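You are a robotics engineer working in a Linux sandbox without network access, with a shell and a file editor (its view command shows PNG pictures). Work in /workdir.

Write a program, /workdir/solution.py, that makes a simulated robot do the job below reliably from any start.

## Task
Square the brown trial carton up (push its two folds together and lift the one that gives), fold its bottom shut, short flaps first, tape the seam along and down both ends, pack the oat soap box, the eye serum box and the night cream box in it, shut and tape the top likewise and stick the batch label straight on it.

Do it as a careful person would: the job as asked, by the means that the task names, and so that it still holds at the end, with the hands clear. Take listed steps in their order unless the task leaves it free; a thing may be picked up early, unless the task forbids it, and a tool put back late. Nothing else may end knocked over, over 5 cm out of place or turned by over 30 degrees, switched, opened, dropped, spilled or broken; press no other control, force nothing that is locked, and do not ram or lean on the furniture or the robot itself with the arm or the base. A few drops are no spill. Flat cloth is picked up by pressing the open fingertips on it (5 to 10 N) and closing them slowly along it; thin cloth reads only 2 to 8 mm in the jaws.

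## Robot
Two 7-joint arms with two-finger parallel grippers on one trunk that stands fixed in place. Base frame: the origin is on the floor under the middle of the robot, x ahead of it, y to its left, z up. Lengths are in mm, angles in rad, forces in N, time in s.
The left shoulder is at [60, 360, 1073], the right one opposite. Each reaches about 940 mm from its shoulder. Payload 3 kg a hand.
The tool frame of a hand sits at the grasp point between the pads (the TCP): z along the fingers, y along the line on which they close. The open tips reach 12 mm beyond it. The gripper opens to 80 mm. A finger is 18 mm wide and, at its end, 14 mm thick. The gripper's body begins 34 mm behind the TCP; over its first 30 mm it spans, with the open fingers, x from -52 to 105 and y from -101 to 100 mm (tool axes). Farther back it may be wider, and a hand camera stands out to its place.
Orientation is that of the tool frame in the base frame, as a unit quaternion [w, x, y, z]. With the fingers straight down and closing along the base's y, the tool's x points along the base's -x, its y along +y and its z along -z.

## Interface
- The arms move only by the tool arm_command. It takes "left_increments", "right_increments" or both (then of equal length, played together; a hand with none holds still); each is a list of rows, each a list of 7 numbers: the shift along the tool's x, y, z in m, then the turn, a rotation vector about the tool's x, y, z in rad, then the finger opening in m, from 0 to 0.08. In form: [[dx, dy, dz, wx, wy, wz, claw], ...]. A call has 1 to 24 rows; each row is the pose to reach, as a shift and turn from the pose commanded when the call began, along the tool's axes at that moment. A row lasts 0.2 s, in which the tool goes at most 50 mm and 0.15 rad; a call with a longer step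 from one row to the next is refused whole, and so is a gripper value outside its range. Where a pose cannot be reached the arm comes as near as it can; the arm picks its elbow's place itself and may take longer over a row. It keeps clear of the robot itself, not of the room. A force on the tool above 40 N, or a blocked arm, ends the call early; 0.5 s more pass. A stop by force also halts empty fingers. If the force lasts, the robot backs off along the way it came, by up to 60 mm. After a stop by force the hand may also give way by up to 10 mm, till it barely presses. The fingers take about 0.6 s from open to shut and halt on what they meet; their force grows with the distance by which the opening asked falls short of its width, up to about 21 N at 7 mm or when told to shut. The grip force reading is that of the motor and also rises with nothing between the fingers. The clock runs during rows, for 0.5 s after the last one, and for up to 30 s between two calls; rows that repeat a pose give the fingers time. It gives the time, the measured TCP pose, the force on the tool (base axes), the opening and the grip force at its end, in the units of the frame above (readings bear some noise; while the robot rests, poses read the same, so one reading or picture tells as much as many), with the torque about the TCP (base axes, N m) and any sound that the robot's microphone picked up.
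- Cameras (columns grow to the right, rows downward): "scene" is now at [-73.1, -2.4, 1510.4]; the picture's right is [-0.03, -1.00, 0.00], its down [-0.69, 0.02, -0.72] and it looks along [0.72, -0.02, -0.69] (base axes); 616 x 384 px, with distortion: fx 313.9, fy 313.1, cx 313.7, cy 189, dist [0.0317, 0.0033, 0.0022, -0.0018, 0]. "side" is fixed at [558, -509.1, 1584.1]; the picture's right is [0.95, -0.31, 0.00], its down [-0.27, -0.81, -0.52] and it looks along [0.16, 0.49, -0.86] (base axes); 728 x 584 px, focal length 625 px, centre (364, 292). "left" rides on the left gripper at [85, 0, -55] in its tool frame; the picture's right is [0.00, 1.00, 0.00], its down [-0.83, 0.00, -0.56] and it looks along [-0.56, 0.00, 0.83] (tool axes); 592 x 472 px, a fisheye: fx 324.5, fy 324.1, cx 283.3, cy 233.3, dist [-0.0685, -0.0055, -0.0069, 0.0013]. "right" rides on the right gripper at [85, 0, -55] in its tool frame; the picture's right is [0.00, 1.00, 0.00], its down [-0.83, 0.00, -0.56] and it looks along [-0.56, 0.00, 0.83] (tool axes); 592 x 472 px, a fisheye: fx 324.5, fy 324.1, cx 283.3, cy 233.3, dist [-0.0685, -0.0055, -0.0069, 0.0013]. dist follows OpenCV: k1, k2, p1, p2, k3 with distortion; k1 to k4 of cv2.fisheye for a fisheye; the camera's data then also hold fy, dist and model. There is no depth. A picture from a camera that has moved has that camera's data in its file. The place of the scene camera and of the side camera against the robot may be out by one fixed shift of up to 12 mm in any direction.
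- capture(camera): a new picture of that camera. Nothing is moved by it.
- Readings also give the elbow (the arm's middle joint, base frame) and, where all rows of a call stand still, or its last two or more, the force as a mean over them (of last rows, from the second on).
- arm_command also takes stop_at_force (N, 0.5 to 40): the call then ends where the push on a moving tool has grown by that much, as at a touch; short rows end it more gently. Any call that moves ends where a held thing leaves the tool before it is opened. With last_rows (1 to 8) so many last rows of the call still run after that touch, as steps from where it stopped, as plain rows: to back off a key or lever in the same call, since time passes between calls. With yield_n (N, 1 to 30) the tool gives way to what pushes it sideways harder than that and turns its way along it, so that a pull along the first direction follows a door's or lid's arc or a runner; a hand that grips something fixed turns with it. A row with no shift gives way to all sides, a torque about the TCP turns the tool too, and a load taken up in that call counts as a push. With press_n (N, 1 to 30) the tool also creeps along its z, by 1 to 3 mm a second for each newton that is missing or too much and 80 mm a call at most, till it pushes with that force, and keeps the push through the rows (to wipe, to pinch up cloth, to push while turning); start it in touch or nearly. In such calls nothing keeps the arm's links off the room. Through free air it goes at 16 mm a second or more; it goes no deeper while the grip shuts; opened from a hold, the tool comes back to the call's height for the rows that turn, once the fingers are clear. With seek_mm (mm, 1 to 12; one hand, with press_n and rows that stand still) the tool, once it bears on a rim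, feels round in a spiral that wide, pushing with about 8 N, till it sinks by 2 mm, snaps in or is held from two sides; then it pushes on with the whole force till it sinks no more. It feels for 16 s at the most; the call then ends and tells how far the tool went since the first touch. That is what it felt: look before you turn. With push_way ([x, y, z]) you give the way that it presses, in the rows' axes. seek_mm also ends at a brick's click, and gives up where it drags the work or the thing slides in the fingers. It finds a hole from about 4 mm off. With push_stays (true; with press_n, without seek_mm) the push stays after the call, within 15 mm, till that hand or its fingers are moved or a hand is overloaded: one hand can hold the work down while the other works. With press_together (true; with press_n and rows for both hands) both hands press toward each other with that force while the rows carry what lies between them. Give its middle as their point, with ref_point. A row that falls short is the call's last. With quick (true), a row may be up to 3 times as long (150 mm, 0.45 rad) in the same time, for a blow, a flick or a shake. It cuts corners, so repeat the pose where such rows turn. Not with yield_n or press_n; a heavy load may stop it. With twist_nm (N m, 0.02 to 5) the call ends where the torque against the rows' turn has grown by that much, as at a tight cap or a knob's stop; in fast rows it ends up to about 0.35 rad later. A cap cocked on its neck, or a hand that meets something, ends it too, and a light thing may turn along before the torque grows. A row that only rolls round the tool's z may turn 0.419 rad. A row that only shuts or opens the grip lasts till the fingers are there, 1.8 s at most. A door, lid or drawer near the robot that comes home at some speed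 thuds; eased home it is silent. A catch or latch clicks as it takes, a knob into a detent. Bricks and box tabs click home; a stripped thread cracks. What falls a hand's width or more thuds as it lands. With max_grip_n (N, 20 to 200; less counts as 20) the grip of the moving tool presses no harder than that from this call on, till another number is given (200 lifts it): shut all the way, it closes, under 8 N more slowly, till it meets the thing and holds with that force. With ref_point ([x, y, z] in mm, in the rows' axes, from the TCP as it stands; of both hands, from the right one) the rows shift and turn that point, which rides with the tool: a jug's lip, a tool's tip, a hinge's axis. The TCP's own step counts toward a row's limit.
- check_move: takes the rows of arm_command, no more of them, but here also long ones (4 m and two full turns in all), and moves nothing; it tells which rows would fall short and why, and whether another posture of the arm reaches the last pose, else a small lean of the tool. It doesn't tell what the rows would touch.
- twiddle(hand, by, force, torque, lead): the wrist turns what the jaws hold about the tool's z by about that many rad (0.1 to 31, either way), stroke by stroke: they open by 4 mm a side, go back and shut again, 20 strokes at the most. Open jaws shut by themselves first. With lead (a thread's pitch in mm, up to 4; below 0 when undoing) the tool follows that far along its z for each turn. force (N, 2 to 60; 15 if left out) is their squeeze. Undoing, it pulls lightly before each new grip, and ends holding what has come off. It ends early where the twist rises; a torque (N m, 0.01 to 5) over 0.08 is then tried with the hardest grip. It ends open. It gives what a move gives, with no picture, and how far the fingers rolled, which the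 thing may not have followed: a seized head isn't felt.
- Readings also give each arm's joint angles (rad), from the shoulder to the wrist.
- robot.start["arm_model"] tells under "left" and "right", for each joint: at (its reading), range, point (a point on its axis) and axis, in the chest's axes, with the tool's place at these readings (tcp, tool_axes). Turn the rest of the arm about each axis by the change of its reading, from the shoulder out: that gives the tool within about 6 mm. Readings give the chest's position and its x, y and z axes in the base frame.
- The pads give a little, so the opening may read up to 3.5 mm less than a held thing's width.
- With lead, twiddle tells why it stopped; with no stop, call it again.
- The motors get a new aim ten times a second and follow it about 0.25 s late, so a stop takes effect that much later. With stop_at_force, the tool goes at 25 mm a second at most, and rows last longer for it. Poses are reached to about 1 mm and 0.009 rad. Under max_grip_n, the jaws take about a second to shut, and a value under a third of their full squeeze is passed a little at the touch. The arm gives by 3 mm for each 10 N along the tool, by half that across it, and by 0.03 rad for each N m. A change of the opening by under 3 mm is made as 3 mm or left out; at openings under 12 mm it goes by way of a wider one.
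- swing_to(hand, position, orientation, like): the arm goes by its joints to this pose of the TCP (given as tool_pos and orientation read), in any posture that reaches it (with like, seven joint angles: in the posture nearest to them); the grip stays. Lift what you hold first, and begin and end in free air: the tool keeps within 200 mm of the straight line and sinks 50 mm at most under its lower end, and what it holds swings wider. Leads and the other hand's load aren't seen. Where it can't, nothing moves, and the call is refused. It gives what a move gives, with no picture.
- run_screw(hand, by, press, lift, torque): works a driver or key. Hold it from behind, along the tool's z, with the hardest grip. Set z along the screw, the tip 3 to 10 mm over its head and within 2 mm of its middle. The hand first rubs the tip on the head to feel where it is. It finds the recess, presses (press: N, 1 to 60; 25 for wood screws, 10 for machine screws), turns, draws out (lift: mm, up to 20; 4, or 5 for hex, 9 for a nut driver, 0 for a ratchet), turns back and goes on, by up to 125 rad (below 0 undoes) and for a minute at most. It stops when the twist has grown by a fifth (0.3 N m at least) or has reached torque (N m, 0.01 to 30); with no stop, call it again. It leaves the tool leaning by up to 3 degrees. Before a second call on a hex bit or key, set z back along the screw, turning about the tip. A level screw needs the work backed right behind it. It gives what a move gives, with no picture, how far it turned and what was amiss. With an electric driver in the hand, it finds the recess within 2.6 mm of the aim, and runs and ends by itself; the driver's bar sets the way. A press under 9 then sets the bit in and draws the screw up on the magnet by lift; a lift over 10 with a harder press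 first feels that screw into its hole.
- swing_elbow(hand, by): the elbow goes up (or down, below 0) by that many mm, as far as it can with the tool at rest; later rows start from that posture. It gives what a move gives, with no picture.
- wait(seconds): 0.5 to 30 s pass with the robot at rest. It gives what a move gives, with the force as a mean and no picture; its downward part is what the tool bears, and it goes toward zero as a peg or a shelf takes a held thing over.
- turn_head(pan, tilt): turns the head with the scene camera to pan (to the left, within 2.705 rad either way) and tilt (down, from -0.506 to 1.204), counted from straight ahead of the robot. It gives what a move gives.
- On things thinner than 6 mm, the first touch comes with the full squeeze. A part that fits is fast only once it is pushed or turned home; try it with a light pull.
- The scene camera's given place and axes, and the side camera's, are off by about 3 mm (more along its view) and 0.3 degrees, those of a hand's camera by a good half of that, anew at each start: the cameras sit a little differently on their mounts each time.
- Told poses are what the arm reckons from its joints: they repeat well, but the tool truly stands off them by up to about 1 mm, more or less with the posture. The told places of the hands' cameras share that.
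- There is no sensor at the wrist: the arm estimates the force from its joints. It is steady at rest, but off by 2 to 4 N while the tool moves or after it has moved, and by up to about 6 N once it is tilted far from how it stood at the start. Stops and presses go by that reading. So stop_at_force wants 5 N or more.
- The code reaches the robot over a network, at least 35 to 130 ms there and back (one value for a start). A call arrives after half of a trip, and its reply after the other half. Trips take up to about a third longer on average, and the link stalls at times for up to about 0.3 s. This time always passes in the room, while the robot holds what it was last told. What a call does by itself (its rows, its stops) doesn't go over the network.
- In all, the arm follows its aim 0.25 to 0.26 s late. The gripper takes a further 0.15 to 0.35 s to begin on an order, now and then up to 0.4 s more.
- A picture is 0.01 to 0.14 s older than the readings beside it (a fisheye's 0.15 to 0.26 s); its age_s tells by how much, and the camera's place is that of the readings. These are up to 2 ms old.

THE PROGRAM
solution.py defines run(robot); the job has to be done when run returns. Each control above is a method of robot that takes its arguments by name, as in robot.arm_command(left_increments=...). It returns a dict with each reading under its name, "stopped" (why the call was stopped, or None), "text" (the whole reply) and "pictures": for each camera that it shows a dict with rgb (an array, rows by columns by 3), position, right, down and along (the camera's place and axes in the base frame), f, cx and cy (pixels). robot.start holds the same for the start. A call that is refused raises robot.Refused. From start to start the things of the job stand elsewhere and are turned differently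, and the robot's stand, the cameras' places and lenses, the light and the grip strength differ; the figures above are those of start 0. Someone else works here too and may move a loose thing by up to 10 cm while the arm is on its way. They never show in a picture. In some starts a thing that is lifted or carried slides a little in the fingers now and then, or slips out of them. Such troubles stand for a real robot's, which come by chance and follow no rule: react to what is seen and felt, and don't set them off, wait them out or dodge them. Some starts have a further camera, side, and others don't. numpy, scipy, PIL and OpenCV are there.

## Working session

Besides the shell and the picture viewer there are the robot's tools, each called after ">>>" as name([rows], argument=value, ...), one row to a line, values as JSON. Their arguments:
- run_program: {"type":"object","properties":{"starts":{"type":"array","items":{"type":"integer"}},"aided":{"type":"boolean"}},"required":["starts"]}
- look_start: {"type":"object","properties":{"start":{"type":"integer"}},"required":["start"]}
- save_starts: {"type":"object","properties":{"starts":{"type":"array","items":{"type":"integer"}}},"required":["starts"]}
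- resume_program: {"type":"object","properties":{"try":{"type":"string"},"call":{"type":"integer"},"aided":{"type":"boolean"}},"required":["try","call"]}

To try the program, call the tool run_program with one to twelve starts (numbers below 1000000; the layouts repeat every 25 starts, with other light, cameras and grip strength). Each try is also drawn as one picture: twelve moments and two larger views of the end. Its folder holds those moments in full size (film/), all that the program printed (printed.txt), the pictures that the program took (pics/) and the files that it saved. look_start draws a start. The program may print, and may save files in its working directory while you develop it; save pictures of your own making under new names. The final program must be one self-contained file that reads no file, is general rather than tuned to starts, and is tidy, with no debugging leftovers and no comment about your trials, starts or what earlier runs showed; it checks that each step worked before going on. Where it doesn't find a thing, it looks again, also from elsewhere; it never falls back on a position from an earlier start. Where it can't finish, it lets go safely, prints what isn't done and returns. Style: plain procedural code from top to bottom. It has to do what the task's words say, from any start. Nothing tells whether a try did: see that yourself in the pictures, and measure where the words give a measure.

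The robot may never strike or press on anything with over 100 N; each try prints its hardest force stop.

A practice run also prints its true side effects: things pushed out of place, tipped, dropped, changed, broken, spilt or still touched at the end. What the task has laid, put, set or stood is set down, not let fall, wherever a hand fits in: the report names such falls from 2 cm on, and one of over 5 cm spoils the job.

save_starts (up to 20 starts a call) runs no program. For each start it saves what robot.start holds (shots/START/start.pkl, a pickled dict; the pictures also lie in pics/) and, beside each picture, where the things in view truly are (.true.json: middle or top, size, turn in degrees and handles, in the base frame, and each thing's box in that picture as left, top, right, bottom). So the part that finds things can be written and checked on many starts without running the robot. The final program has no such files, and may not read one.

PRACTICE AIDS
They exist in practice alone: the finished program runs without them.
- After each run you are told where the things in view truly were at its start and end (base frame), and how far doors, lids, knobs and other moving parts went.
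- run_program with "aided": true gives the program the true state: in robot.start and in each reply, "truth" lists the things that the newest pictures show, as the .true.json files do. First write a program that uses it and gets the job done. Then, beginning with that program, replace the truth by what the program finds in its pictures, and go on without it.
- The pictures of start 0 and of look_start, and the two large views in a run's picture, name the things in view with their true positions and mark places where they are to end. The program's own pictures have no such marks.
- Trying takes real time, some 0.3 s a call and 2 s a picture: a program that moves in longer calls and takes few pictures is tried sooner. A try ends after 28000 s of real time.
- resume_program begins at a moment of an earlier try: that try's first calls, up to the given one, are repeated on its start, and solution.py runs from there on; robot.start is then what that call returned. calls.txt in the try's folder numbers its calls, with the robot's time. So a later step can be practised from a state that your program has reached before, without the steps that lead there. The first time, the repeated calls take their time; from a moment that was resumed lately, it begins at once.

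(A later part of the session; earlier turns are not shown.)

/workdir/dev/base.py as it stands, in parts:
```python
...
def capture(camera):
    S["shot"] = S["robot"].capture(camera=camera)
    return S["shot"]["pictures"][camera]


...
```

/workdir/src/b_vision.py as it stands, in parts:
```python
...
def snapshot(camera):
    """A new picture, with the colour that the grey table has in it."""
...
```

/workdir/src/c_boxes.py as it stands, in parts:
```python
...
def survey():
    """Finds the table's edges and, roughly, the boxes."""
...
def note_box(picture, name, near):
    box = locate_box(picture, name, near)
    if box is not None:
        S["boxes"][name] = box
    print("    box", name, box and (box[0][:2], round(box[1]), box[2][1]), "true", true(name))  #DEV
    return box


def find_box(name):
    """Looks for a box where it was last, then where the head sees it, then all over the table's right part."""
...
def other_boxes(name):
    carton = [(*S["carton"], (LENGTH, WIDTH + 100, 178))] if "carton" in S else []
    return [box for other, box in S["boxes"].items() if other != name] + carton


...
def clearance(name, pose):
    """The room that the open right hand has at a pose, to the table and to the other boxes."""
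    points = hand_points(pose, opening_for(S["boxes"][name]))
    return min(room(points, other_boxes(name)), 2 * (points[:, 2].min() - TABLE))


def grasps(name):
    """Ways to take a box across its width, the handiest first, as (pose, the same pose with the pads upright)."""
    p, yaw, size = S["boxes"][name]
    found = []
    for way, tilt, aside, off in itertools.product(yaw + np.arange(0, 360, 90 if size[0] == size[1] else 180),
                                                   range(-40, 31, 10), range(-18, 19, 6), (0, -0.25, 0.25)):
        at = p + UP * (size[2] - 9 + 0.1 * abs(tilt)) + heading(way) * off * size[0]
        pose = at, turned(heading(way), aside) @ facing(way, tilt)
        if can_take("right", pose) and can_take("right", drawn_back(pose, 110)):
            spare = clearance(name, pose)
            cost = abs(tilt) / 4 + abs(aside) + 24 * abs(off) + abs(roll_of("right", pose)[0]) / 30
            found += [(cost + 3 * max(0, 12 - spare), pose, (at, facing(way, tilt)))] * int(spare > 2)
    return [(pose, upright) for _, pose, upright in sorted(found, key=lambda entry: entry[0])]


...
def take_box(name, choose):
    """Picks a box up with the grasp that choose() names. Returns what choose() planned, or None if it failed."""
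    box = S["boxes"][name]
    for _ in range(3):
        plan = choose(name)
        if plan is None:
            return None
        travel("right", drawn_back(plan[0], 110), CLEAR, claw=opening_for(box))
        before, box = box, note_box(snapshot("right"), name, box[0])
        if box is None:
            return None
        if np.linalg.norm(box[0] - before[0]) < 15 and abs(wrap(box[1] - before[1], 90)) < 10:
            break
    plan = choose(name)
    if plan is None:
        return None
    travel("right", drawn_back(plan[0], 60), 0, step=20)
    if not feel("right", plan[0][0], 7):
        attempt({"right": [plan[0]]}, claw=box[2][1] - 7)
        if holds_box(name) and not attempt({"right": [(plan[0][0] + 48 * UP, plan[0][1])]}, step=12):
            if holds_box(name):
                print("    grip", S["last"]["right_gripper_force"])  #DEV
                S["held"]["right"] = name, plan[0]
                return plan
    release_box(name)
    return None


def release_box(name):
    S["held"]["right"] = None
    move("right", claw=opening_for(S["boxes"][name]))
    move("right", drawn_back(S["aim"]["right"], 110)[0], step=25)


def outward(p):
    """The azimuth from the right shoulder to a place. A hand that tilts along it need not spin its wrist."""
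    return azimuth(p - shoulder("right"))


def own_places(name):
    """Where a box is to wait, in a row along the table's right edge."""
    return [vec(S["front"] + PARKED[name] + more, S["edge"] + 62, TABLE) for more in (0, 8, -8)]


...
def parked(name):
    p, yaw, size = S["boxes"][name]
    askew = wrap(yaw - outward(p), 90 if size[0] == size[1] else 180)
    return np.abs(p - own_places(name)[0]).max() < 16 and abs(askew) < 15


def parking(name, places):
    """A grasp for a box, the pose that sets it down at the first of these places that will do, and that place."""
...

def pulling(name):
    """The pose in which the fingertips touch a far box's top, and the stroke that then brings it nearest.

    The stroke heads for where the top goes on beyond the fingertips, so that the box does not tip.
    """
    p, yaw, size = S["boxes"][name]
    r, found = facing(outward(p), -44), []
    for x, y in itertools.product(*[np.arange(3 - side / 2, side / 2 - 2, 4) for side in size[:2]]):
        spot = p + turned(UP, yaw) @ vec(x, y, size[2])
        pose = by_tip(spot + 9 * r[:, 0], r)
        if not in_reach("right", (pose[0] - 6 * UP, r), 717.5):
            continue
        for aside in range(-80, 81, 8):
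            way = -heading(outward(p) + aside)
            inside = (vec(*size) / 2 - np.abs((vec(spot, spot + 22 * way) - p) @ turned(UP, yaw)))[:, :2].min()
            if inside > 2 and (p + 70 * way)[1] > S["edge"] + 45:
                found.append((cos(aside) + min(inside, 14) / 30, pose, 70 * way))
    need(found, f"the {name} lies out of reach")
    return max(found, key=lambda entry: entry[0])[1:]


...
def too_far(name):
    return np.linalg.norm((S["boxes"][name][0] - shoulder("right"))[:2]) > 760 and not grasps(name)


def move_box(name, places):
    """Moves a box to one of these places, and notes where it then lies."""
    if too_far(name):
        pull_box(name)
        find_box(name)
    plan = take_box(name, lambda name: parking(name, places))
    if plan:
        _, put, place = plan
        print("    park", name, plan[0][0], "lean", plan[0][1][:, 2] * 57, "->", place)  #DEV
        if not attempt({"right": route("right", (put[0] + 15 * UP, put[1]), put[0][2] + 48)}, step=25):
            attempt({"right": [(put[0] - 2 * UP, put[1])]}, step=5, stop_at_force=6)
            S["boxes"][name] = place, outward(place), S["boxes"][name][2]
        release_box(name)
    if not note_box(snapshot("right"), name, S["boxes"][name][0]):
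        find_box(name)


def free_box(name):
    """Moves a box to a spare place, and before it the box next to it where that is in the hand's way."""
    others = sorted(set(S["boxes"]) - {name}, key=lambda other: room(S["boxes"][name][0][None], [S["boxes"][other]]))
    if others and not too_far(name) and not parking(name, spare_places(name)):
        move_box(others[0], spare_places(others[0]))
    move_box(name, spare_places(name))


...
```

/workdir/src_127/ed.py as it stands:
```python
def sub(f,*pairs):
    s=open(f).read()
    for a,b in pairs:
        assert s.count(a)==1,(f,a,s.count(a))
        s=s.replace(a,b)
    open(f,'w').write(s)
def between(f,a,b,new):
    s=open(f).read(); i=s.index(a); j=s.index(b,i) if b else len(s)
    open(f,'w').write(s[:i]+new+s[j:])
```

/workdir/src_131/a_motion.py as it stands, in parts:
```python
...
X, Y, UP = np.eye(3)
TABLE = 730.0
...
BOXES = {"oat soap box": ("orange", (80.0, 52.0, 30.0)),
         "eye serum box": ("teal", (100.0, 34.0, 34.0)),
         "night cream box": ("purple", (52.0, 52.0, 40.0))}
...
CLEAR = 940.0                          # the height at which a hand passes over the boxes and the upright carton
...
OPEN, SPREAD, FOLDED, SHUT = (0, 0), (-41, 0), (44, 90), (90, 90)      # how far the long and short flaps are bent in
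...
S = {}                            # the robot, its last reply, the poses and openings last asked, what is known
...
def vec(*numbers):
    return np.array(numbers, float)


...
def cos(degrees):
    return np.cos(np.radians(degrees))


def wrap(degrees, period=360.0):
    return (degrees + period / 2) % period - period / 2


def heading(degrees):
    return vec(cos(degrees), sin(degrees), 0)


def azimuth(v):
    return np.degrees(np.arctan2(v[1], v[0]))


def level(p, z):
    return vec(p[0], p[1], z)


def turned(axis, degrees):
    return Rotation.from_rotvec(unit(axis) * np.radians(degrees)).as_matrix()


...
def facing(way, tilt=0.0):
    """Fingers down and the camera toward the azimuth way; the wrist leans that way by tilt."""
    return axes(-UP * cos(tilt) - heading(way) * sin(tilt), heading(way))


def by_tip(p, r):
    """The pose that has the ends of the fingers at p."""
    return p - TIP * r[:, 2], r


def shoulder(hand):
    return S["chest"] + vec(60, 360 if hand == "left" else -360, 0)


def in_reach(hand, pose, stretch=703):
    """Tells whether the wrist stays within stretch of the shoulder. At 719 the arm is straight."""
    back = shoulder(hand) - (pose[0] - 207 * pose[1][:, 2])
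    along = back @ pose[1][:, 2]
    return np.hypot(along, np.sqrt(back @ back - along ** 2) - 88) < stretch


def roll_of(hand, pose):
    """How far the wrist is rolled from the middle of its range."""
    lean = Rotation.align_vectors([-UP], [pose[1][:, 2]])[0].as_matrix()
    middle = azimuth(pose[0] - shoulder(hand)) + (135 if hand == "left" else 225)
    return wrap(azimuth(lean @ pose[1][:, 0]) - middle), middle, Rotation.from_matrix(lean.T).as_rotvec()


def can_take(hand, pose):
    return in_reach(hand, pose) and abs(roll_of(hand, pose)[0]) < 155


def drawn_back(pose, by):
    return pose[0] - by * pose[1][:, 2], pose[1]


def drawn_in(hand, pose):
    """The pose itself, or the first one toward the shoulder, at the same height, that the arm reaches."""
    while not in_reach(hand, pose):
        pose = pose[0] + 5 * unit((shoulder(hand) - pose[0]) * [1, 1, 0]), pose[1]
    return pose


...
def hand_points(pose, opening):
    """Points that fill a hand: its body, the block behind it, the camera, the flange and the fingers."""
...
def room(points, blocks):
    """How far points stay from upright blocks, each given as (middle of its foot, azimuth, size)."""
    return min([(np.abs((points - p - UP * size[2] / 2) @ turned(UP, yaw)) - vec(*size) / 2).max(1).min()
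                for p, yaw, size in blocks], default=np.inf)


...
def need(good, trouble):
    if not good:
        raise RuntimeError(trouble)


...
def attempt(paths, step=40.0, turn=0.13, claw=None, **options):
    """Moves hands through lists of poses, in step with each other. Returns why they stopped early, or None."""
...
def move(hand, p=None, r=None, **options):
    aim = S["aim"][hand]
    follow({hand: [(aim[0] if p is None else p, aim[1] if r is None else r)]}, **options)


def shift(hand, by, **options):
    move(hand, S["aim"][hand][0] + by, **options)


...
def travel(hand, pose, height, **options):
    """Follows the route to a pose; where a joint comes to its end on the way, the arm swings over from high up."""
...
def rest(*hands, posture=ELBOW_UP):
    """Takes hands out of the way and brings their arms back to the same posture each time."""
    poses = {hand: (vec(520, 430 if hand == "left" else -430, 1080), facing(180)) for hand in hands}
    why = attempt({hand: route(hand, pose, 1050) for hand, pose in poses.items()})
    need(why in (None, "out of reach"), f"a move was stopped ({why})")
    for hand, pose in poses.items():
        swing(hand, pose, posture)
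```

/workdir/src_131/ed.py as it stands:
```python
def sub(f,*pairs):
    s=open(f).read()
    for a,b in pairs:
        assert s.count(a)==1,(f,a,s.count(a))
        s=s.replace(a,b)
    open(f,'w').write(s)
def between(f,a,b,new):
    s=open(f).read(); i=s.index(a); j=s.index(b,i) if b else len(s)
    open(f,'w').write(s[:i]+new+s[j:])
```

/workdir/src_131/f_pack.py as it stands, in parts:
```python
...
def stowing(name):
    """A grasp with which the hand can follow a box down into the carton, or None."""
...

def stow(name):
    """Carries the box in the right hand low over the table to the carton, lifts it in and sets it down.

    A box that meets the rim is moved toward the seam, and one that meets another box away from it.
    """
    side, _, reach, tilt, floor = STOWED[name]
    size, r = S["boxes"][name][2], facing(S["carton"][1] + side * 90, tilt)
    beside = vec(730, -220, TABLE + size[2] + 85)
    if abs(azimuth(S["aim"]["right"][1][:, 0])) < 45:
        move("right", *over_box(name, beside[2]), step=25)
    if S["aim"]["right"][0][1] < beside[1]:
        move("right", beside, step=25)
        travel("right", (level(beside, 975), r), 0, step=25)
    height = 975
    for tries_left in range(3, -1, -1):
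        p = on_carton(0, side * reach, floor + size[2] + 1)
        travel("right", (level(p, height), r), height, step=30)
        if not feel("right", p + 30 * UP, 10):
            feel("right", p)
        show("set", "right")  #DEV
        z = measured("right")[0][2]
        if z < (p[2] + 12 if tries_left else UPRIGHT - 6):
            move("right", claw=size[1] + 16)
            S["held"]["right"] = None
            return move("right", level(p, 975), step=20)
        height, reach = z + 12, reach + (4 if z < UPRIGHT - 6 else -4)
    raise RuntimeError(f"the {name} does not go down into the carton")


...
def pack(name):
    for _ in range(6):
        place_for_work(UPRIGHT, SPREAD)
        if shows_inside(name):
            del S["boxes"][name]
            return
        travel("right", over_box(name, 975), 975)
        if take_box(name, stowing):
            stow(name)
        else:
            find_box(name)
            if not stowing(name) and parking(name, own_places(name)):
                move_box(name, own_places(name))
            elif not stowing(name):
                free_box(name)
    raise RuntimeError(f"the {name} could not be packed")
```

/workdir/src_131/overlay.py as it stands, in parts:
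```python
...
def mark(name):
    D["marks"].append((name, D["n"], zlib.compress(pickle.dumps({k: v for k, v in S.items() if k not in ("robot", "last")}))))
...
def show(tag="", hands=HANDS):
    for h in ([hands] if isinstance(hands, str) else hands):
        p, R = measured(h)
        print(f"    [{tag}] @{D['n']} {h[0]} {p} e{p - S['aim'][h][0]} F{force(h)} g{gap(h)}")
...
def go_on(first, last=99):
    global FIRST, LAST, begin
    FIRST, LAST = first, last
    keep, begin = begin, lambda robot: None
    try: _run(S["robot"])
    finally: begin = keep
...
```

```bash
cd /workdir/src; PYTHONPATH=. python3 - <<'E'
from ed import *
s=open('c_boxes.py').read()
a=s.index('def pulling(name):'); b=s.index('def move_box(name, places):')
new='''def by_carton(name):
    return "carton" in S and np.linalg.norm(S["boxes"][name][0] - S["carton"][0]) < 260


def needs_pulling(name):
    far = np.linalg.norm((S["boxes"][name][0] - shoulder("right"))[:2]) > 760
    return (far or by_carton(name)) and not grasps(name)


def pulling(name):
    """The pose in which the fingertips touch a box's top, and the stroke that then draws it out best.

    A far box goes toward the shoulder, and one by the carton to the right. The stroke heads for where the top goes
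    on beyond the fingertips, so that the box does not tip.
    """
    p, yaw, size = S["boxes"][name]
    back, leans, found = outward(p) + 180, [facing(outward(p), -44)], []
    if by_carton(name):
        back, leans = -90, leans + [facing(way, 35) for way in range(-130, -29, 20)]
    for r, x, y in itertools.product(leans, *[np.arange(3 - side / 2, side / 2 - 2, 4) for side in size[:2]]):
        spot = p + turned(UP, yaw) @ vec(x, y, size[2])
        pose = by_tip(spot + 9 * np.sign(r[2, 0]) * r[:, 0], r)
        if not in_reach("right", (pose[0] - 6 * UP, r), 717.5):
            continue
        spare = min(room(hand_points(pose, 0), other_boxes(name)), 10)
        for aside in range(-80, 81, 8):
            way = heading(back + aside)
            inside = (vec(*size) / 2 - np.abs((vec(spot, spot + 22 * way) - p) @ turned(UP, yaw)))[:, :2].min()
            if inside > 2 and ((p + 70 * way)[:2] > vec(S["front"], S["edge"]) + 45).all():
                found.append((cos(aside) + min(inside, 14) / 30 + spare / 40, pose, 70 * way))
    need(found, f"the {name} lies out of reach")
    return max(found, key=lambda entry: entry[0])[1:]


def pull_box(name):
    """Presses the fingertips on a box and draws it to where the hand can take it."""
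    (top, r), stroke = pulling(name)
    travel("right", drawn_back((top + 12 * UP, r), 70), CLEAR, claw=0)
    why = attempt({"right": [(top + 12 * UP, r), (top - 6 * UP, r)]}, step=5, stop_at_force=5)
    low = S["aim"]["right"][0] - 2 * UP
    show("on top", "right"); print("    top", top, azimuth(r[:, 0]), r[2, 0], "stroke", stroke)  #DEV
    if why and "force" in why and low[2] < top[2] + 6:
        attempt({"right": [(low, r), (low + stroke, r)]}, step=8)
        show("drawn", "right")  #DEV
        p, yaw, size = S["boxes"][name]
        S["boxes"][name] = p + stroke, yaw, size
    move("right", drawn_back((S["aim"]["right"][0] + 15 * UP, r), 100)[0], step=20)


'''
open('c_boxes.py','w').write(s[:a]+new+s[b:])
sub('c_boxes.py',('    if too_far(name):\n        pull_box','    if needs_pulling(name):\n        pull_box'),('not too_far(name)','not needs_pulling(name)'))
E
grep -n too_far *.py
cat > /tmp/o8.py <<'E'
exec(open('/workdir/src/off.py').read())
S.update(front=553.,edge=-557.); name='eye serum box'; size=BOXES[name][1]
S['carton']=vec(657,57,TABLE),39.0
for x,y,yaw in ((724,-167,39),(700,-100,39),(690,-60,39),(760,-60,39),(800,-40,39),(820,0,20),(620,-130,160),(600,-140,10),(780,-100,70),(935,-160,10)):
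    S['boxes']={name:(vec(x,y,TABLE),yaw,size)}
    t=time.time()
    try:
        (top,r),st=pulling(name); print((x,y,yaw),needs_pulling(name),top,'way %.0f'%azimuth(r[:,0]),'%.2f'%r[2,0],st,'room %.0f'%room(hand_points((top,r),0),other_boxes(name)),'low %.0f'%(hand_points((top,r),0)[:,2].min()-TABLE),'%.1fs'%(time.time()-t), can_take('right',drawn_back((top+12*UP,r),70)),in_reach('right',(top+st,r),717))
    except RuntimeError as e: print((x,y,yaw),e)
E
python3 /tmp/o8.py
```

```text
(724, -167, 39) False [ 714.8 -166.6  779.5] way -110 -0.57 [-19.3 -67.3   0. ] room 25 low 25 1.1s True True
(700, -100, 39) True [ 693.2 -102.7  779.5] way -50 -0.57 [-37.1 -59.4   0. ] room 2 low 25 1.2s True True
(690, -60, 39) True [708.1 -42.6 779.5] way -50 -0.57 [-37.1 -59.4   0. ] room -35 low 25 1.2s True True
(760, -60, 39) True [750.1 -65.3 779.5] way -50 -0.57 [-37.1 -59.4   0. ] room 9 low 25 0.9s False True
(800, -40, 39) True [787.  -47.7 779.5] way -70 -0.57 [-37.1 -59.4   0. ] room 7 low 25 0.8s False True
(820, 0, 20) True [772.4  -6.5 779.5] way -70 -0.57 [ 28.5 -63.9   0. ] room -34 low 25 0.5s False False
(620, -130, 160) True [ 607.5 -114.7  779.5] way -130 -0.57 [  9.7 -69.3   0. ] room 14 low 25 1.3s True True
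(600, -140, 10) False [ 565.6 -136.4  779.3] way 22 0.69 [  0. -70.   0.] room 33 low 34 1.3s True True
(780, -100, 70) False [ 774.4 -109.5  779.5] way -90 -0.57 [ -9.7 -69.3   0. ] room 16 low 25 0.9s True True
(935, -160, 10) True [ 921.6 -160.4  779.3] way 13 0.69 [-68.2 -15.6   0. ] room 80 low 34 0.1s True True
```

```bash
cd /workdir/src; PYTHONPATH=. python3 - <<'E'
from ed import *
sub('c_boxes.py',
('travel("right", drawn_back((top + 12 * UP, r), 70), CLEAR, claw=0)','travel("right", drawn_in("right", drawn_back((top + 12 * UP, r), 70)), CLEAR, claw=0)'),
('move("right", drawn_back((S["aim"]["right"][0] + 15 * UP, r), 100)[0], step=20)','move("right", *drawn_in("right", drawn_back((S["aim"]["right"][0] + 15 * UP, r), 100)), step=20)'),
('def grasps(name):','def grasps(name, least_room=2):'),
('* int(spare > 2)','* int(spare > least_room)'),
('and not grasps(name)\n','and not grasps(name, 8)\n'))
E
cat > /tmp/t5.txt <<'E'
survey()
S["boxes"] = {k: v for k, v in S["boxes"].items() if k == "eye serum box"}
S["carton"] = vec(657, 57, TABLE), 39.0; S["flaps"] = SPREAD
go_on(13, 14)
E
PEEK=0 ./mk.py dev "$(cat /tmp/t5.txt)"
```

```text
(no output)
```

>>> resume_program(try="131_start725", call=464)

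```text
start 725: the program ran to its end; ended at 1963 s after 458 calls; force stops 0; side effects: none; picture: runs/133_start725/film.png
truly, at the start (base frame, mm): oat soap box middle [609.0, -346.0, 745.0], turned 164.0 degrees; brown trial carton inside top [690.0, 105.0, 808.0], turned -90.0 degrees; eye serum box middle [826.0, -206.0, 747.0], turned -142.0 degrees; night cream box middle [751.0, -374.0, 750.0], turned -60.0 degrees; batch label middle [675.0, 315.0, 805.0], turned -90.0 degrees; label feeder middle [701.0, 315.0, 767.0], turned -90.0 degrees; brown trial carton left bottom flap middle [650.0, 140.0, 738.0], turned to 0.0 degrees (shut 90.0, open 0.0); brown trial carton right bottom flap middle [650.0, -80.0, 734.0], turned to -0.0 degrees (shut 90.0, open 0.0); brown trial carton front bottom flap middle [646.0, 105.0, 732.0], turned to 0.0 degrees (shut 90.0, open 0.0); brown trial carton left wall middle [735.0, 140.0, 738.0], turned to 2.0 degrees (shut 90.0, open 0.0); brown trial carton back bottom flap middle [646.0, -45.0, 741.0], turned to 0.0 degrees (shut 90.0, open 0.0); brown trial carton right wall middle [735.0, -80.0, 734.0], turned to 2.0 degrees (shut 90.0, open 0.0); brown trial carton left top flap middle [820.0, 140.0, 738.0], turned to 0.0 degrees (shut 90.0, open 0.0); brown trial carton back wall middle [735.0, -45.0, 741.0], turned to 178.0 degrees (shut 90.0, open 0.0); brown trial carton front top flap middle [824.0, 105.0, 732.0], turned to 0.0 degrees (shut 90.0, open 0.0); brown trial carton right top flap middle [820.0, -80.0, 734.0], turned to -0.0 degrees (shut 90.0, open 0.0)
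truly, at the end (base frame, mm): brown trial carton middle [706.0, -3.0, 782.0], turned -141.0 degrees; oat soap box middle [637.0, 78.0, 749.0], turned -50.0 degrees; brown trial carton inside top [657.0, 57.0, 738.0], turned -141.0 degrees; eye serum box middle [726.0, -182.0, 747.0], turned 32.0 degrees; night cream box middle [684.0, 22.0, 754.0], turned -140.0 degrees; batch label middle [675.0, 315.0, 805.0], turned -90.0 degrees; brown trial carton back top flap middle [590.0, 133.0, 862.0], turned to -40.6 degrees (shut 90.0, open 0.0); label feeder middle [701.0, 315.0, 767.0], turned -90.0 degrees; brown trial carton left top flap middle [742.0, 126.0, 867.0], turned to 0.0 degrees (shut 90.0, open 0.0); blue tape gun middle [775.0, 523.0, 759.0], turned 11.0 degrees; brown trial carton back wall middle [606.0, 114.0, 782.0], turned to 91.6 degrees (shut 90.0, open 0.0)
truly, parts that move: brown trial carton left bottom flap turns from 90 (shut) to 0 (open) degrees: 0 at the start, 0 to 151.5 on the way, 89.9 at the end; brown trial carton right bottom flap turns from 90 (shut) to 0 (open) degrees: -0 at the start, -0 to 153.3 on the way, 89.9 at the end; brown trial carton front bottom flap turns from 90 (shut) to 0 (open) degrees: 0 at the start, -76.2 to 90.3 on the way, 90.1 at the end; brown trial carton left wall turns from 90 (shut) to 0 (open) degrees: 2 at the start, 2 to 135 on the way, 88.4 at the end; brown trial carton back bottom flap turns from 90 (shut) to 0 (open) degrees: 0 at the start, -75.1 to 90.3 on the way, 90.2 at the end; brown trial carton right wall turns from 90 (shut) to 0 (open) degrees: 2 at the start, 2 to 135 on the way, 88.4 at the end; brown trial carton left top flap turns from 90 (shut) to 0 (open) degrees: 0 at the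 start, 0 to 0 on the way, 0 at the end; brown trial carton back wall turns from 90 (shut) to 0 (open) degrees: 178 at the start, 45 to 178 on the way, 91.6 at the end
Stopped: the eye serum box could not be packed. Not done: pack the eye serum box, fold the top shut, tape the top, slide the carton clear, lay the label on, press the label down, put the tape gun backEND @458 t=1963.0 real=605
```

```bash
cd /workdir/runs; grep -v "fit \[" 133_start725/log.txt | head -50 | cut -c1-200; sed -n 1,45p 133_start725/joints.txt | cut -d'|' -f1,2 | awk '{print $1,$2,substr($0,index($0,"|"))}' | cut -c1-120
```

```text
   table 553.0 -557.0
STEP 13 pack the eye serum box @6 t=1076
    inside eye serum box []
> take_box @13 t=1090
    box eye serum box (array([ 727.9, -184.8]), 32, 34.0) true None
    inside eye serum box []
> take_box @24 t=1113
    box eye serum box (array([ 727.1, -177.6]), 32, 34.0) true None
    box eye serum box (array([ 727.9, -184.3]), 32, 34.0) true None
    inside eye serum box []
> take_box @38 t=1141
    box eye serum box (array([ 727.2, -177.6]), 32, 34.0) true None
    box eye serum box (array([ 728.1, -184.5]), 32, 34.0) true None
    inside eye serum box []
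> take_box @52 t=1169
    box eye serum box (array([ 727.1, -177.9]), 32, 34.0) true None
    box eye serum box (array([ 728.1, -184.4]), 32, 34.0) true None
    inside eye serum box []
> take_box @66 t=1197
    box eye serum box (array([ 727.1, -178. ]), 32, 34.0) true None
    box eye serum box (array([ 728. , -184.6]), 32, 34.0) true None
    inside eye serum box []
> take_box @80 t=1225
    box eye serum box (array([ 727.2, -177.6]), 32, 34.0) true None
    box eye serum box (array([ 727.8, -184.6]), 32, 34.0) true None
    TROUBLE pack the eye serum box could not be packed 87
    inside eye serum box []
> take_box @101 t=1263
    box eye serum box (array([ 727.1, -177.6]), 32, 34.0) true None
    box eye serum box (array([ 728. , -184.4]), 32, 34.0) true None
    inside eye serum box []
> take_box @115 t=1291
    box eye serum box (array([ 727.1, -177.6]), 32, 34.0) true None
    box eye serum box (array([ 727.9, -184.2]), 32, 34.0) true None
    inside eye serum box []
> take_box @129 t=1320
    box eye serum box (array([ 727.5, -177.7]), 32, 34.0) true None
    box eye serum box (array([ 728.1, -184.3]), 32, 34.0) true None
    inside eye serum box []
> take_box @143 t=1347
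    box eye serum box (array([ 727.3, -177.7]), 32, 34.0) true None
    box eye serum box (array([ 727.9, -184.4]), 32, 34.0) true None
    inside eye serum box []
> take_box @157 t=1375
    box eye serum box (array([ 727.4, -177.6]), 32, 34.0) true None
    box eye serum box (array([ 727.8, -184.4]), 32, 34.0) true None
    inside eye serum box []
> take_box @171 t=1404
    box eye serum box (array([ 727.2, -177.8]), 32, 34.0) true None
    box eye serum box (array([ 727.9, -184.5]), 32, 34.0) true None
1 arm_command | [ 535.2 -343.5 1105.3] [  0 -16   2 132   0  60 -31] [  53 -357 1399]
2 arm_command | [ 522.2 -430.1 1080.9] [ -8 -14  -1 133   0  62  -8] [  63 -361 1400]
3 swing_to | [ 522.1 -430.  1081. ] [ -8 -14  -1 133   0  62  -8] [  63 -361 1400]
4 swing_to | [ 520.5 -429.6 1080.7] [ -8 -15  -1 133   0  61  -8] [  60 -361 1400]
5 turn_head | [ 520.3 -429.6 1080.4] [ -8 -14  -1 133   0  61  -8] [  60 -361 1400]
7 arm_command | [ 580.6  -47.2 1205.9] [  21    0   13  103  -10   64 -105] [ 127 -315 1390]
8 arm_command | [ 597.1   57.1 1218.1] [  25   13   18   86  -20   67 -132] [ 180 -274 1364]
9 wait | [ 597.2   56.8 1218.3] [  25   13   18   86  -20   67 -132] [ 180 -274 1364]
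11 wait | [ 597.2   56.8 1218.2] [  25   13   18   86  -20   67 -132] [ 180 -274 1364]
13 arm_command | [ 720.6 -171.5  974.5] [   5   30   14   91   -8   60 -176] [ 286 -323 1306]
14 arm_command | [ 721.1 -170.5  946. ] [ 26  32 -12  93   7  56 -23] [ 280 -273 1299]
15 arm_command | [ 721.1 -171.   940. ] [ 30  33 -17  93  11  56  10] [ 278 -262 1295]
16 wait | [ 721.1 -171.   940.1] [ 30  33 -17  93  11  56  10] [ 278 -262 1295]
18 arm_command | [ 642.4  -22.2 1196.6] [ 35  14  -3  86  -7  70 -82] [ 189 -275 1361]
19 arm_command | [ 598.9   60.2 1218.2] [  37   13    5   85  -17   67 -134] [ 176 -264 1363]
20 wait | [ 598.9   60.1 1218.2] [  37   13    5   85  -17   67 -134] [ 176 -264 1363]
22 wait | [ 598.9   60.1 1218.2] [  37   13    5   85  -17   67 -134] [ 176 -264 1363]
24 arm_command | [ 728.2 -185.   974.8] [  15   30   -1   90    0   60 -180] [ 282 -300 1305]
25 arm_command | [ 681.5 -214.4  859.9] [ -16   32   26  125  -16   -2 -194] [ 292 -390 1301]
26 wait | [ 681.5 -214.5  859.9] [ -17   32   26  125  -16   -2 -194] [ 292 -390 1301]
28 arm_command | [ 712.5 -188.9  940.2] [  8  26   7 105  -1  40 -52] [ 269 -320 1321]
29 arm_command | [ 726.9 -177.6  940.1] [21 33 -7 92  5 56 12] [ 287 -283 1295]
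30 wait | [ 726.8 -177.8  940.1] [21 33 -7 92  5 56 12] [ 287 -283 1295]
32 arm_command | [ 644.8  -24.6 1197.3] [ 23  14  10  85 -11  70 -80] [ 197 -286 1360]
33 arm_command | [ 598.6   60.5 1218.5] [  26   13   18   85  -20   68 -132] [ 184 -272 1362]
34 wait | [ 598.7   60.4 1218.4] [  26   13   18   85  -20   68 -132] [ 184 -272 1362]
36 wait | [ 598.7   60.4 1218.5] [  26   13   18   85  -20   68 -132] [ 184 -272 1362]
38 arm_command | [ 728.3 -184.8  975.3] [   6   30   11   91   -6   60 -177] [ 287 -322 1305]
39 arm_command | [ 681.8 -213.9  861.2] [ -16   32   26  125  -15   -2 -194] [ 292 -390 1301]
40 wait | [ 681.5 -213.8  860.2] [ -16   32   26  125  -15   -2 -194] [ 292 -389 1301]
42 arm_command | [ 712.8 -189.4  940. ] [  8  26   7 105  -1  39 -51] [ 269 -321 1321]
43 arm_command | [ 727.2 -177.8  940.2] [21 33 -7 92  4 56 13] [ 288 -283 1294]
44 wait | [ 727.3 -177.9  940.3] [21 33 -7 92  4 56 13] [ 287 -283 1294]
46 arm_command | [ 644.7  -24.6 1196.5] [ 23  14  10  85 -11  70 -81] [ 196 -286 1360]
47 arm_command | [ 598.3   61.1 1218.2] [  25   13   18   85  -20   67 -132] [ 184 -272 1362]
48 wait | [ 598.4   61.  1218.2] [  25   13   18   85  -20   67 -132] [ 184 -272 1362]
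50 wait | [ 598.4   61.  1218.1] [  25   13   18   85  -20   67 -132] [ 184 -272 1362]
52 arm_command | [ 728.  -185.2  974.4] [   6   30   11   91   -6   59 -177] [ 287 -322 1305]
53 arm_command | [ 681.7 -213.1  860.6] [ -17   32   26  125  -16   -2 -193] [ 292 -391 1300]
54 wait | [ 681.7 -214.1  860.4] [ -17   32   27  125  -16   -2 -193] [ 293 -392 1300]
56 arm_command | [ 712.6 -189.   940.6] [  8  26   7 105  -1  40 -51] [ 268 -320 1321]
57 arm_command | [ 726.8 -178.1  940. ] [19 32 -5 92  3 55 13] [ 288 -287 1295]
58 wait | [ 726.8 -178.1  940.1] [19 32 -5 92  3 55 13] [ 288 -287 1295]
60 arm_command | [ 644.   -24.7 1197.1] [ 21  14  12  85 -11  70 -80] [ 197 -288 1361]
61 arm_command | [ 598.7   60.3 1217.8] [  24   14   20   85  -20   67 -132] [ 185 -274 1362]
```

```bash
cd /workdir/src; grep "fit \[" ../runs/133_start725/log.txt | sed -n 2,3p; cat > /tmp/o9.py <<'E'
exec(open('/workdir/src/off.py').read())
S.update(front=553.,edge=-557.); name='eye serum box'; size=BOXES[name][1]
S['carton']=vec(657,57,TABLE),39.0
for x,y,yaw in ((727.1,-177.6,32),(728,-184.4,32),(728,-184.4,32.4),(728,-184.4,31.6)):
    S['boxes']={name:(vec(x,y,TABLE),yaw,size)}
    G=grasps(name); print(len(G), len(grasps(name,8)), parking(name,own_places(name)) is not None, stowing(name) is not None)
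    for g,u in G[:6]: print('   ',g[0],g[1][:,2]*57,round(azimuth(u[1][:,0])),round(clearance(name,g)),round(roll_of('right',g)[0]))
E
python3 /tmp/o9.py
```

```text
    fit [(array([658.6,  60.7,  40.1]), np.float64(0.976))]
    fit [(array([658.4,  60.9,  40. ]), np.float64(0.976))]
46 0 True False
    [ 727.1 -177.6  755. ] [ -6.3  10.1 -55.8] -148 6 -28
    [ 727.1 -177.6  756. ] [-14.6   4.7 -54.9] -148 7 -27
    [ 748.3 -164.4  755. ] [ -6.3  10.1 -55.8] -148 7 -29
    [ 727.1 -177.6  755. ] [ -6.3  10.1 -55.8] 32 6 152
    [ 748.3 -164.4  756. ] [-11.5  -0.3 -55.8] -148 5 -28
    [ 727.1 -177.6  756. ] [-14.6   4.7 -54.9] 32 7 153
103 13 True False
    [ 749.2 -171.2  756. ] [-11.5  -0.3 -55.8] -148 11 -28
    [ 749.2 -171.2  755. ] [ -3.2   5.1 -56.7] -148 10 -28
    [ 728.  -184.4  756. ] [-11.5  -0.3 -55.8] -148 8 -27
    [ 728.  -184.4  755. ] [ -3.2   5.1 -56.7] -148 7 -28
    [ 749.2 -171.2  756. ] [-11.5  -0.3 -55.8] 32 11 152
    [ 749.2 -171.2  755. ] [ -3.2   5.1 -56.7] 32 10 152
103 11 True True
    [ 749.1 -171.   756. ] [-11.5  -0.3 -55.8] -148 11 -27
    [ 749.1 -171.   755. ] [ -3.2   5.  -56.7] -148 10 -28
    [ 728.  -184.4  756. ] [-11.5  -0.3 -55.8] -148 8 -27
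    [ 728.  -184.4  755. ] [ -3.2   5.  -56.7] -148 7 -27
    [ 749.1 -171.   756. ] [-11.5  -0.3 -55.8] 32 11 153
    [ 749.1 -171.   755. ] [ -3.2   5.  -56.7] 32 10 152
90 13 True False
    [ 749.3 -171.3  756. ] [-11.5  -0.2 -55.8] -148 11 -28
    [ 749.3 -171.3  755. ] [ -3.1   5.1 -56.7] -148 10 -29
    [ 728.  -184.4  756. ] [-11.5  -0.2 -55.8] -148 8 -28
    [ 749.3 -171.3  756. ] [-11.5  -0.2 -55.8] 32 11 152
    [ 728.  -184.4  755. ] [ -3.1   5.1 -56.7] -148 7 -28
    [ 749.3 -171.3  755. ] [ -3.1   5.1 -56.7] 32 10 151
```

```bash
cd /workdir/src; PYTHONPATH=. python3 - <<'E'
from ed import *
sub('c_boxes.py',
('''        before, box = box, note_box(snapshot("right"), name, box[0])
        if box is None:
            return None
        if np.linalg.norm(box[0] - before[0]) < 15 and abs(wrap(box[1] - before[1], 90)) < 10:
            break
    plan = choose(name)
    if plan is None:
        return None
''','''        before, box = box, note_box(snapshot("right"), name, box[0])
        if box is None:
            return None
        turn = wrap(box[1] - before[1], 90 if box[2][0] == box[2][1] else 180)
        if np.linalg.norm(box[0] - before[0]) < 15 and abs(turn) < 10 and box[2] == before[2]:
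            break
    else:
        return None
    (p, r), *more = plan
    plan = choose(name) or ((box[0] + turned(UP, turn) @ (p - before[0]), turned(UP, turn) @ r), *more)
'''),
('''    """Moves a box to one of these places, and notes where it then lies."""
    if needs_pulling(name):
        pull_box(name)
        find_box(name)
''','''    """Moves a box to one of these places, or pulls it where it cannot be taken, and notes where it then lies."""
'''),
('''        release_box(name)
    if not note_box''','''        release_box(name)
    elif needs_pulling(name):
        pull_box(name)
    if not note_box'''))
sub('f_pack.py',
('''    for _ in range(6):
        place_for_work''','''    for tries in range(7):
        place_for_work'''),
('''            stow(name)
        else:
            find_box(name)
            if not stowing(name) and parking(name, own_places(name)):
                move_box(name, own_places(name))
            elif not stowing(name):
                free_box(name)
''','''            stow(name)
            continue
        find_box(name)
        if stowing(name) and (parked(name) or tries % 2 == 0):
            continue
        if parking(name, own_places(name)):
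            move_box(name, own_places(name))
        else:
            free_box(name)
'''))
E
sed -n '/^def take_box/,/^def release_box/p' c_boxes.py
cat > /tmp/t6.txt <<'E'
survey()
name = "eye serum box"
S["boxes"] = {k: v for k, v in S["boxes"].items() if k == name}
S["carton"] = vec(657, 57, TABLE), 39.0; S["flaps"] = SPREAD
def plant(place, yaw):
    for k in range(4):
        find_box(name)
        if parking(name, own_places(name)): move_box(name, own_places(name)); break
        free_box(name)
    plan = take_box(name, lambda n: parking(n, own_places(n)))
    r = facing(yaw + 180)
    travel("right", (level(place, 800) - 120 * heading(129), r), 860, step=25)
    move("right", level(place, 756.5) - 120 * heading(129), step=10)
    move("right", claw=60); S["held"]["right"] = None
    shift("right", 120 * UP)
    find_box(name)
    p = S["boxes"][name][0]
    r = facing(-51, 35)
    travel("right", (level(p, 860) + 70 * heading(-51), r), 900, claw=0)
    move("right", level(p, 762) + 45 * heading(-51), step=10)
    move("right", level(place, 762) + 27 * heading(-51), step=6)
    move("right", level(place, 762) + 60 * heading(-51), step=10)
    move("right", level(place, 940) + 130 * heading(-51), step=20)
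    rest("right"); S["robot"].capture(camera="scene")
plant(vec(705, -95, 0), 39); mark("planted")
go_on(13, 14)
E
PEEK=0 ./mk.py dev "$(cat /tmp/t6.txt)"
```

```text
def take_box(name, choose):
    """Picks a box up with the grasp that choose() names. Returns what choose() planned, or None if it failed."""
    box = S["boxes"][name]
    for _ in range(3):
        plan = choose(name)
        if plan is None:
            return None
        travel("right", drawn_back(plan[0], 110), CLEAR, claw=opening_for(box))
        before, box = box, note_box(snapshot("right"), name, box[0])
        if box is None:
            return None
        turn = wrap(box[1] - before[1], 90 if box[2][0] == box[2][1] else 180)
        if np.linalg.norm(box[0] - before[0]) < 15 and abs(turn) < 10 and box[2] == before[2]:
            break
    else:
        return None
    (p, r), *more = plan
    plan = choose(name) or ((box[0] + turned(UP, turn) @ (p - before[0]), turned(UP, turn) @ r), *more)
    travel("right", drawn_back(plan[0], 60), 0, step=20)
    if not feel("right", plan[0][0], 7):
        attempt({"right": [plan[0]]}, claw=box[2][1] - 7)
        if holds_box(name) and not attempt({"right": [(plan[0][0] + 48 * UP, plan[0][1])]}, step=12):
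            if holds_box(name):
                print("    grip", S["last"]["right_gripper_force"])  #DEV
                S["held"]["right"] = name, plan[0]
                return plan
    release_box(name)
    return None


def release_box(name):
```

>>> resume_program(try="131_start725", call=464)

```text
start 725: the program ran to its end; ended at 1158 s after 47 calls; force stops 0; side effects: none; picture: runs/134_start725/film.png
truly, at the start (base frame, mm): oat soap box middle [609.0, -346.0, 745.0], turned 164.0 degrees; brown trial carton inside top [690.0, 105.0, 808.0], turned -90.0 degrees; eye serum box middle [826.0, -206.0, 747.0], turned -142.0 degrees; night cream box middle [751.0, -374.0, 750.0], turned -60.0 degrees; batch label middle [675.0, 315.0, 805.0], turned -90.0 degrees; label feeder middle [701.0, 315.0, 767.0], turned -90.0 degrees; brown trial carton left bottom flap middle [650.0, 140.0, 738.0], turned to 0.0 degrees (shut 90.0, open 0.0); brown trial carton right bottom flap middle [650.0, -80.0, 734.0], turned to -0.0 degrees (shut 90.0, open 0.0); brown trial carton front bottom flap middle [646.0, 105.0, 732.0], turned to 0.0 degrees (shut 90.0, open 0.0); brown trial carton left wall middle [735.0, 140.0, 738.0], turned to 2.0 degrees (shut 90.0, open 0.0); brown trial carton back bottom flap middle [646.0, -45.0, 741.0], turned to 0.0 degrees (shut 90.0, open 0.0); brown trial carton right wall middle [735.0, -80.0, 734.0], turned to 2.0 degrees (shut 90.0, open 0.0); brown trial carton left top flap middle [820.0, 140.0, 738.0], turned to 0.0 degrees (shut 90.0, open 0.0); brown trial carton back wall middle [735.0, -45.0, 741.0], turned to 178.0 degrees (shut 90.0, open 0.0); brown trial carton front top flap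 middle [824.0, 105.0, 732.0], turned to 0.0 degrees (shut 90.0, open 0.0); brown trial carton right top flap middle [820.0, -80.0, 734.0], turned to -0.0 degrees (shut 90.0, open 0.0)
truly, at the end (base frame, mm): brown trial carton middle [706.0, -3.0, 782.0], turned -141.0 degrees; oat soap box middle [637.0, 78.0, 749.0], turned -50.0 degrees; brown trial carton inside top [657.0, 57.0, 738.0], turned -141.0 degrees; eye serum box middle [780.0, -190.0, 747.0], turned -141.0 degrees; night cream box middle [684.0, 22.0, 754.0], turned -140.0 degrees; batch label middle [675.0, 315.0, 805.0], turned -90.0 degrees; brown trial carton front top flap middle [721.0, -22.0, 862.0], turned to -40.1 degrees (shut 90.0, open 0.0); brown trial carton right top flap middle [569.0, -15.0, 867.0], turned to 0.0 degrees (shut 90.0, open 0.0); brown trial carton right wall middle [569.0, -15.0, 782.0], turned to 88.4 degrees (shut 90.0, open 0.0); brown trial carton back top flap middle [590.0, 133.0, 862.0], turned to -40.6 degrees (shut 90.0, open 0.0); label feeder middle [701.0, 315.0, 767.0], turned -90.0 degrees; brown trial carton left top flap middle [742.0, 126.0, 867.0], turned to 0.0 degrees (shut 90.0, open 0.0); brown trial carton left wall middle [742.0, 126.0, 782.0], turned to 88.4 degrees (shut 90.0, open 0.0); brown trial carton left bottom flap middle [713.0, 101.0, 736.0], turned to 89.9 degrees (shut 90.0, open 0.0); blue tape gun middle [775.0, 523.0, 759.0], turned 11.0 degrees; brown trial carton back wall middle [606.0, 114.0, 782.0], turned to 91.6 degrees (shut 90.0, open 0.0)
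truly, parts that move: brown trial carton left bottom flap turns from 90 (shut) to 0 (open) degrees: 0 at the start, 0 to 89.9 on the way, 89.9 at the end; brown trial carton right bottom flap turns from 90 (shut) to 0 (open) degrees: -0 at the start, -0 to 89.9 on the way, 89.9 at the end; brown trial carton front bottom flap turns from 90 (shut) to 0 (open) degrees: 0 at the start, 0 to 90.1 on the way, 90.1 at the end; brown trial carton left wall turns from 90 (shut) to 0 (open) degrees: 2 at the start, 2 to 88.4 on the way, 88.4 at the end; brown trial carton back bottom flap turns from 90 (shut) to 0 (open) degrees: 0 at the start, 0 to 90.2 on the way, 90.2 at the end; brown trial carton right wall turns from 90 (shut) to 0 (open) degrees: 2 at the start, 2 to 88.4 on the way, 88.4 at the end; brown trial carton left top flap turns from 90 (shut) to 0 (open) degrees: 0 at the start, 0 to 0 on the way, 0 at the end; brown trial carton back wall turns from 90 (shut) to 0 (open) degrees: 178 at the start, 91.6 to 178 on the way, 91.6 at the end

END @47 t=1157.9 real=80
```

```bash
cd /workdir/runs; grep -v "fit \[" 134_start725/log.txt | head -50 | cut -c1-220; tail -8 134_start725/joints.txt | cut -d'|' -f1,2 | awk '{print $1,$2,substr($0,index($0,"|"))}' | cut -c1-120
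```

```text
   table 553.0 -557.0
    box eye serum box (array([ 728.2, -184.9]), 32, 34.0) true None
> take_box @9 t=1080
    box eye serum box (array([ 728.4, -182.8]), 32, 34.0) true None
    grip 20.4
    park eye serum box [ 749.6 -169.6  756. ] lean [-11.5  -0.3 -55.8] -> [ 818. -495.  730.]
    box eye serum box (array([ 823.2, -491.6]), 170, 34.0) true None
> take_box @22 t=1105
    box eye serum box (array([ 821.1, -496.3]), 170, 34.0) true None
    grip 20.6
    box eye serum box None true None
    box eye serum box (array([ 781.9, -192.3]), 39, 34.0) true None
   !! 44 ['right hand out of reach, approached as far as the arm can: row 22 (row 22: the arm is stretched; short by 12.0 mm and 0.0 rad)']
   !! 47 ['right hand out of reach, approached as far as the arm can: row 4 (row 4: the arm is stretched; short by 40.0 mm and 0.0 rad)']
DEV EXC 47   File "<string>", line 19, in plant
  File "solution.py", line 287, in travel
    need(why is None, f"a move was stopped ({why})")
    ~~~~^^^^^^^^^^^^^^^^^^^^^^^^^^^^^^^^^^^^^^^^^^^^
  File "solution.py", line 173, in need
    raise RuntimeError(trouble)
RuntimeError: a move was stopped (out of reach)

END @47 t=1157.9 real=80
38 arm_command | [ 520.  -430.6 1080.5] [-20 -15  11 133   3  61 -11] [  63 -345 1399]
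39 swing_to | [ 520.1 -430.1 1080.1] [-12 -14   3 133   1  61  -9] [  62 -356 1400]
41 arm_command | [ 773.6 -178.3 1009.6] [ 8 38 10 72 -6 70 17] [ 316 -312 1270]
42 wait | [ 773.5 -178.4 1009.7] [ 8 38 10 72 -6 70 17] [ 316 -312 1271]
44 arm_command | [ 785.9 -251.9  886.5] [ -11   74   35   34   -5   96 -122] [ 386 -373 1096]
45 arm_command | [ 737.2 -260.9 1080.4] [ -21   49   40   54    1  101 -116] [ 340 -411 1233]
46 swing_to | [ 736.8 -260.8 1079.8] [ -33   69   84   52  -35  107 -101] [ 356 -452 1177]
47 arm_command | [ 780.4 -253.3  970.2] [ -14   78   70   26  -36  108 -113] [ 384 -364 1111]
```

```bash
cd /workdir/src; cat > /tmp/t7.txt <<'E'
survey()
name = "eye serum box"
S["boxes"] = {k: v for k, v in S["boxes"].items() if k == name}
S["carton"] = vec(657, 57, TABLE), 39.0; S["flaps"] = SPREAD
p = vec(780, -190, TABLE); h = heading(-51)
travel("right", (level(p, 800) + 36 * h, facing(-51, -10)), 900, claw=0)
move("right", level(p, 757) + 36 * h, step=10)
move("right", level(p, 757) - 40 * h, facing(-51, 15), step=6, turn=0.03)
move("right", level(p, 757) - 118 * h, facing(-51, 22), step=6)
move("right", level(p, 765) - 70 * h, step=10)
move("right", level(p, 940) - 40 * h, facing(-51, 0), step=20)
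rest("right"); S["robot"].capture(camera="scene")
mark("planted")
go_on(13, 14)
E
PEEK=0 ./mk.py dev "$(cat /tmp/t7.txt)"
```

```text
(no output)
```

>>> resume_program(try="134_start725", call=506)

```text
start 725: the program ran to its end; ended at 1293 s after 68 calls; force stops 0; side effects: none; picture: runs/135_start725/film.png
truly, at the start (base frame, mm): oat soap box middle [609.0, -346.0, 745.0], turned 164.0 degrees; brown trial carton inside top [690.0, 105.0, 808.0], turned -90.0 degrees; eye serum box middle [826.0, -206.0, 747.0], turned -142.0 degrees; night cream box middle [751.0, -374.0, 750.0], turned -60.0 degrees; batch label middle [675.0, 315.0, 805.0], turned -90.0 degrees; label feeder middle [701.0, 315.0, 767.0], turned -90.0 degrees; brown trial carton left bottom flap middle [650.0, 140.0, 738.0], turned to 0.0 degrees (shut 90.0, open 0.0); brown trial carton right bottom flap middle [650.0, -80.0, 734.0], turned to -0.0 degrees (shut 90.0, open 0.0); brown trial carton front bottom flap middle [646.0, 105.0, 732.0], turned to 0.0 degrees (shut 90.0, open 0.0); brown trial carton left wall middle [735.0, 140.0, 738.0], turned to 2.0 degrees (shut 90.0, open 0.0); brown trial carton back bottom flap middle [646.0, -45.0, 741.0], turned to 0.0 degrees (shut 90.0, open 0.0); brown trial carton right wall middle [735.0, -80.0, 734.0], turned to 2.0 degrees (shut 90.0, open 0.0); brown trial carton left top flap middle [820.0, 140.0, 738.0], turned to 0.0 degrees (shut 90.0, open 0.0); brown trial carton back wall middle [735.0, -45.0, 741.0], turned to 178.0 degrees (shut 90.0, open 0.0); brown trial carton front top flap middle [824.0, 105.0, 732.0], turned to 0.0 degrees (shut 90.0, open 0.0); brown trial carton right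 top flap middle [820.0, -80.0, 734.0], turned to -0.0 degrees (shut 90.0, open 0.0)
truly, at the end (base frame, mm): brown trial carton middle [706.0, -3.0, 782.0], turned -141.0 degrees; oat soap box middle [637.0, 78.0, 749.0], turned -50.0 degrees; brown trial carton inside top [657.0, 57.0, 738.0], turned -141.0 degrees; eye serum box middle [649.0, 71.0, 786.0], turned 130.0 degrees; night cream box middle [684.0, 22.0, 754.0], turned -140.0 degrees; batch label middle [675.0, 315.0, 805.0], turned -90.0 degrees; brown trial carton right top flap middle [569.0, -15.0, 867.0], turned to 0.0 degrees (shut 90.0, open 0.0); brown trial carton back top flap middle [590.0, 133.0, 862.0], turned to -40.6 degrees (shut 90.0, open 0.0); label feeder middle [701.0, 315.0, 767.0], turned -90.0 degrees; brown trial carton left top flap middle [742.0, 126.0, 867.0], turned to 0.0 degrees (shut 90.0, open 0.0); brown trial carton front top flap middle [721.0, -22.0, 862.0], turned to -40.1 degrees (shut 90.0, open 0.0); blue tape gun middle [775.0, 523.0, 759.0], turned 11.0 degrees; brown trial carton back wall middle [606.0, 114.0, 782.0], turned to 91.6 degrees (shut 90.0, open 0.0); brown trial carton right wall middle [569.0, -15.0, 782.0], turned to 88.4 degrees (shut 90.0, open 0.0)
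truly, parts that move: brown trial carton left bottom flap turns from 90 (shut) to 0 (open) degrees: 0 at the start, 0 to 89.9 on the way, 89.9 at the end; brown trial carton right bottom flap turns from 90 (shut) to 0 (open) degrees: -0 at the start, -0 to 89.9 on the way, 89.9 at the end; brown trial carton front bottom flap turns from 90 (shut) to 0 (open) degrees: 0 at the start, 0 to 90.1 on the way, 90.1 at the end; brown trial carton left wall turns from 90 (shut) to 0 (open) degrees: 2 at the start, 2 to 88.4 on the way, 88.4 at the end; brown trial carton back bottom flap turns from 90 (shut) to 0 (open) degrees: 0 at the start, 0 to 90.2 on the way, 90.2 at the end; brown trial carton right wall turns from 90 (shut) to 0 (open) degrees: 2 at the start, 2 to 88.4 on the way, 88.4 at the end; brown trial carton left top flap turns from 90 (shut) to 0 (open) degrees: 0 at the start, 0 to 0 on the way, 0 at the end; brown trial carton back wall turns from 90 (shut) to 0 (open) degrees: 178 at the start, 91.6 to 178 on the way, 91.6 at the end
The carton is packed, taped and labelled.
END @68 t=1292.6 real=122
```

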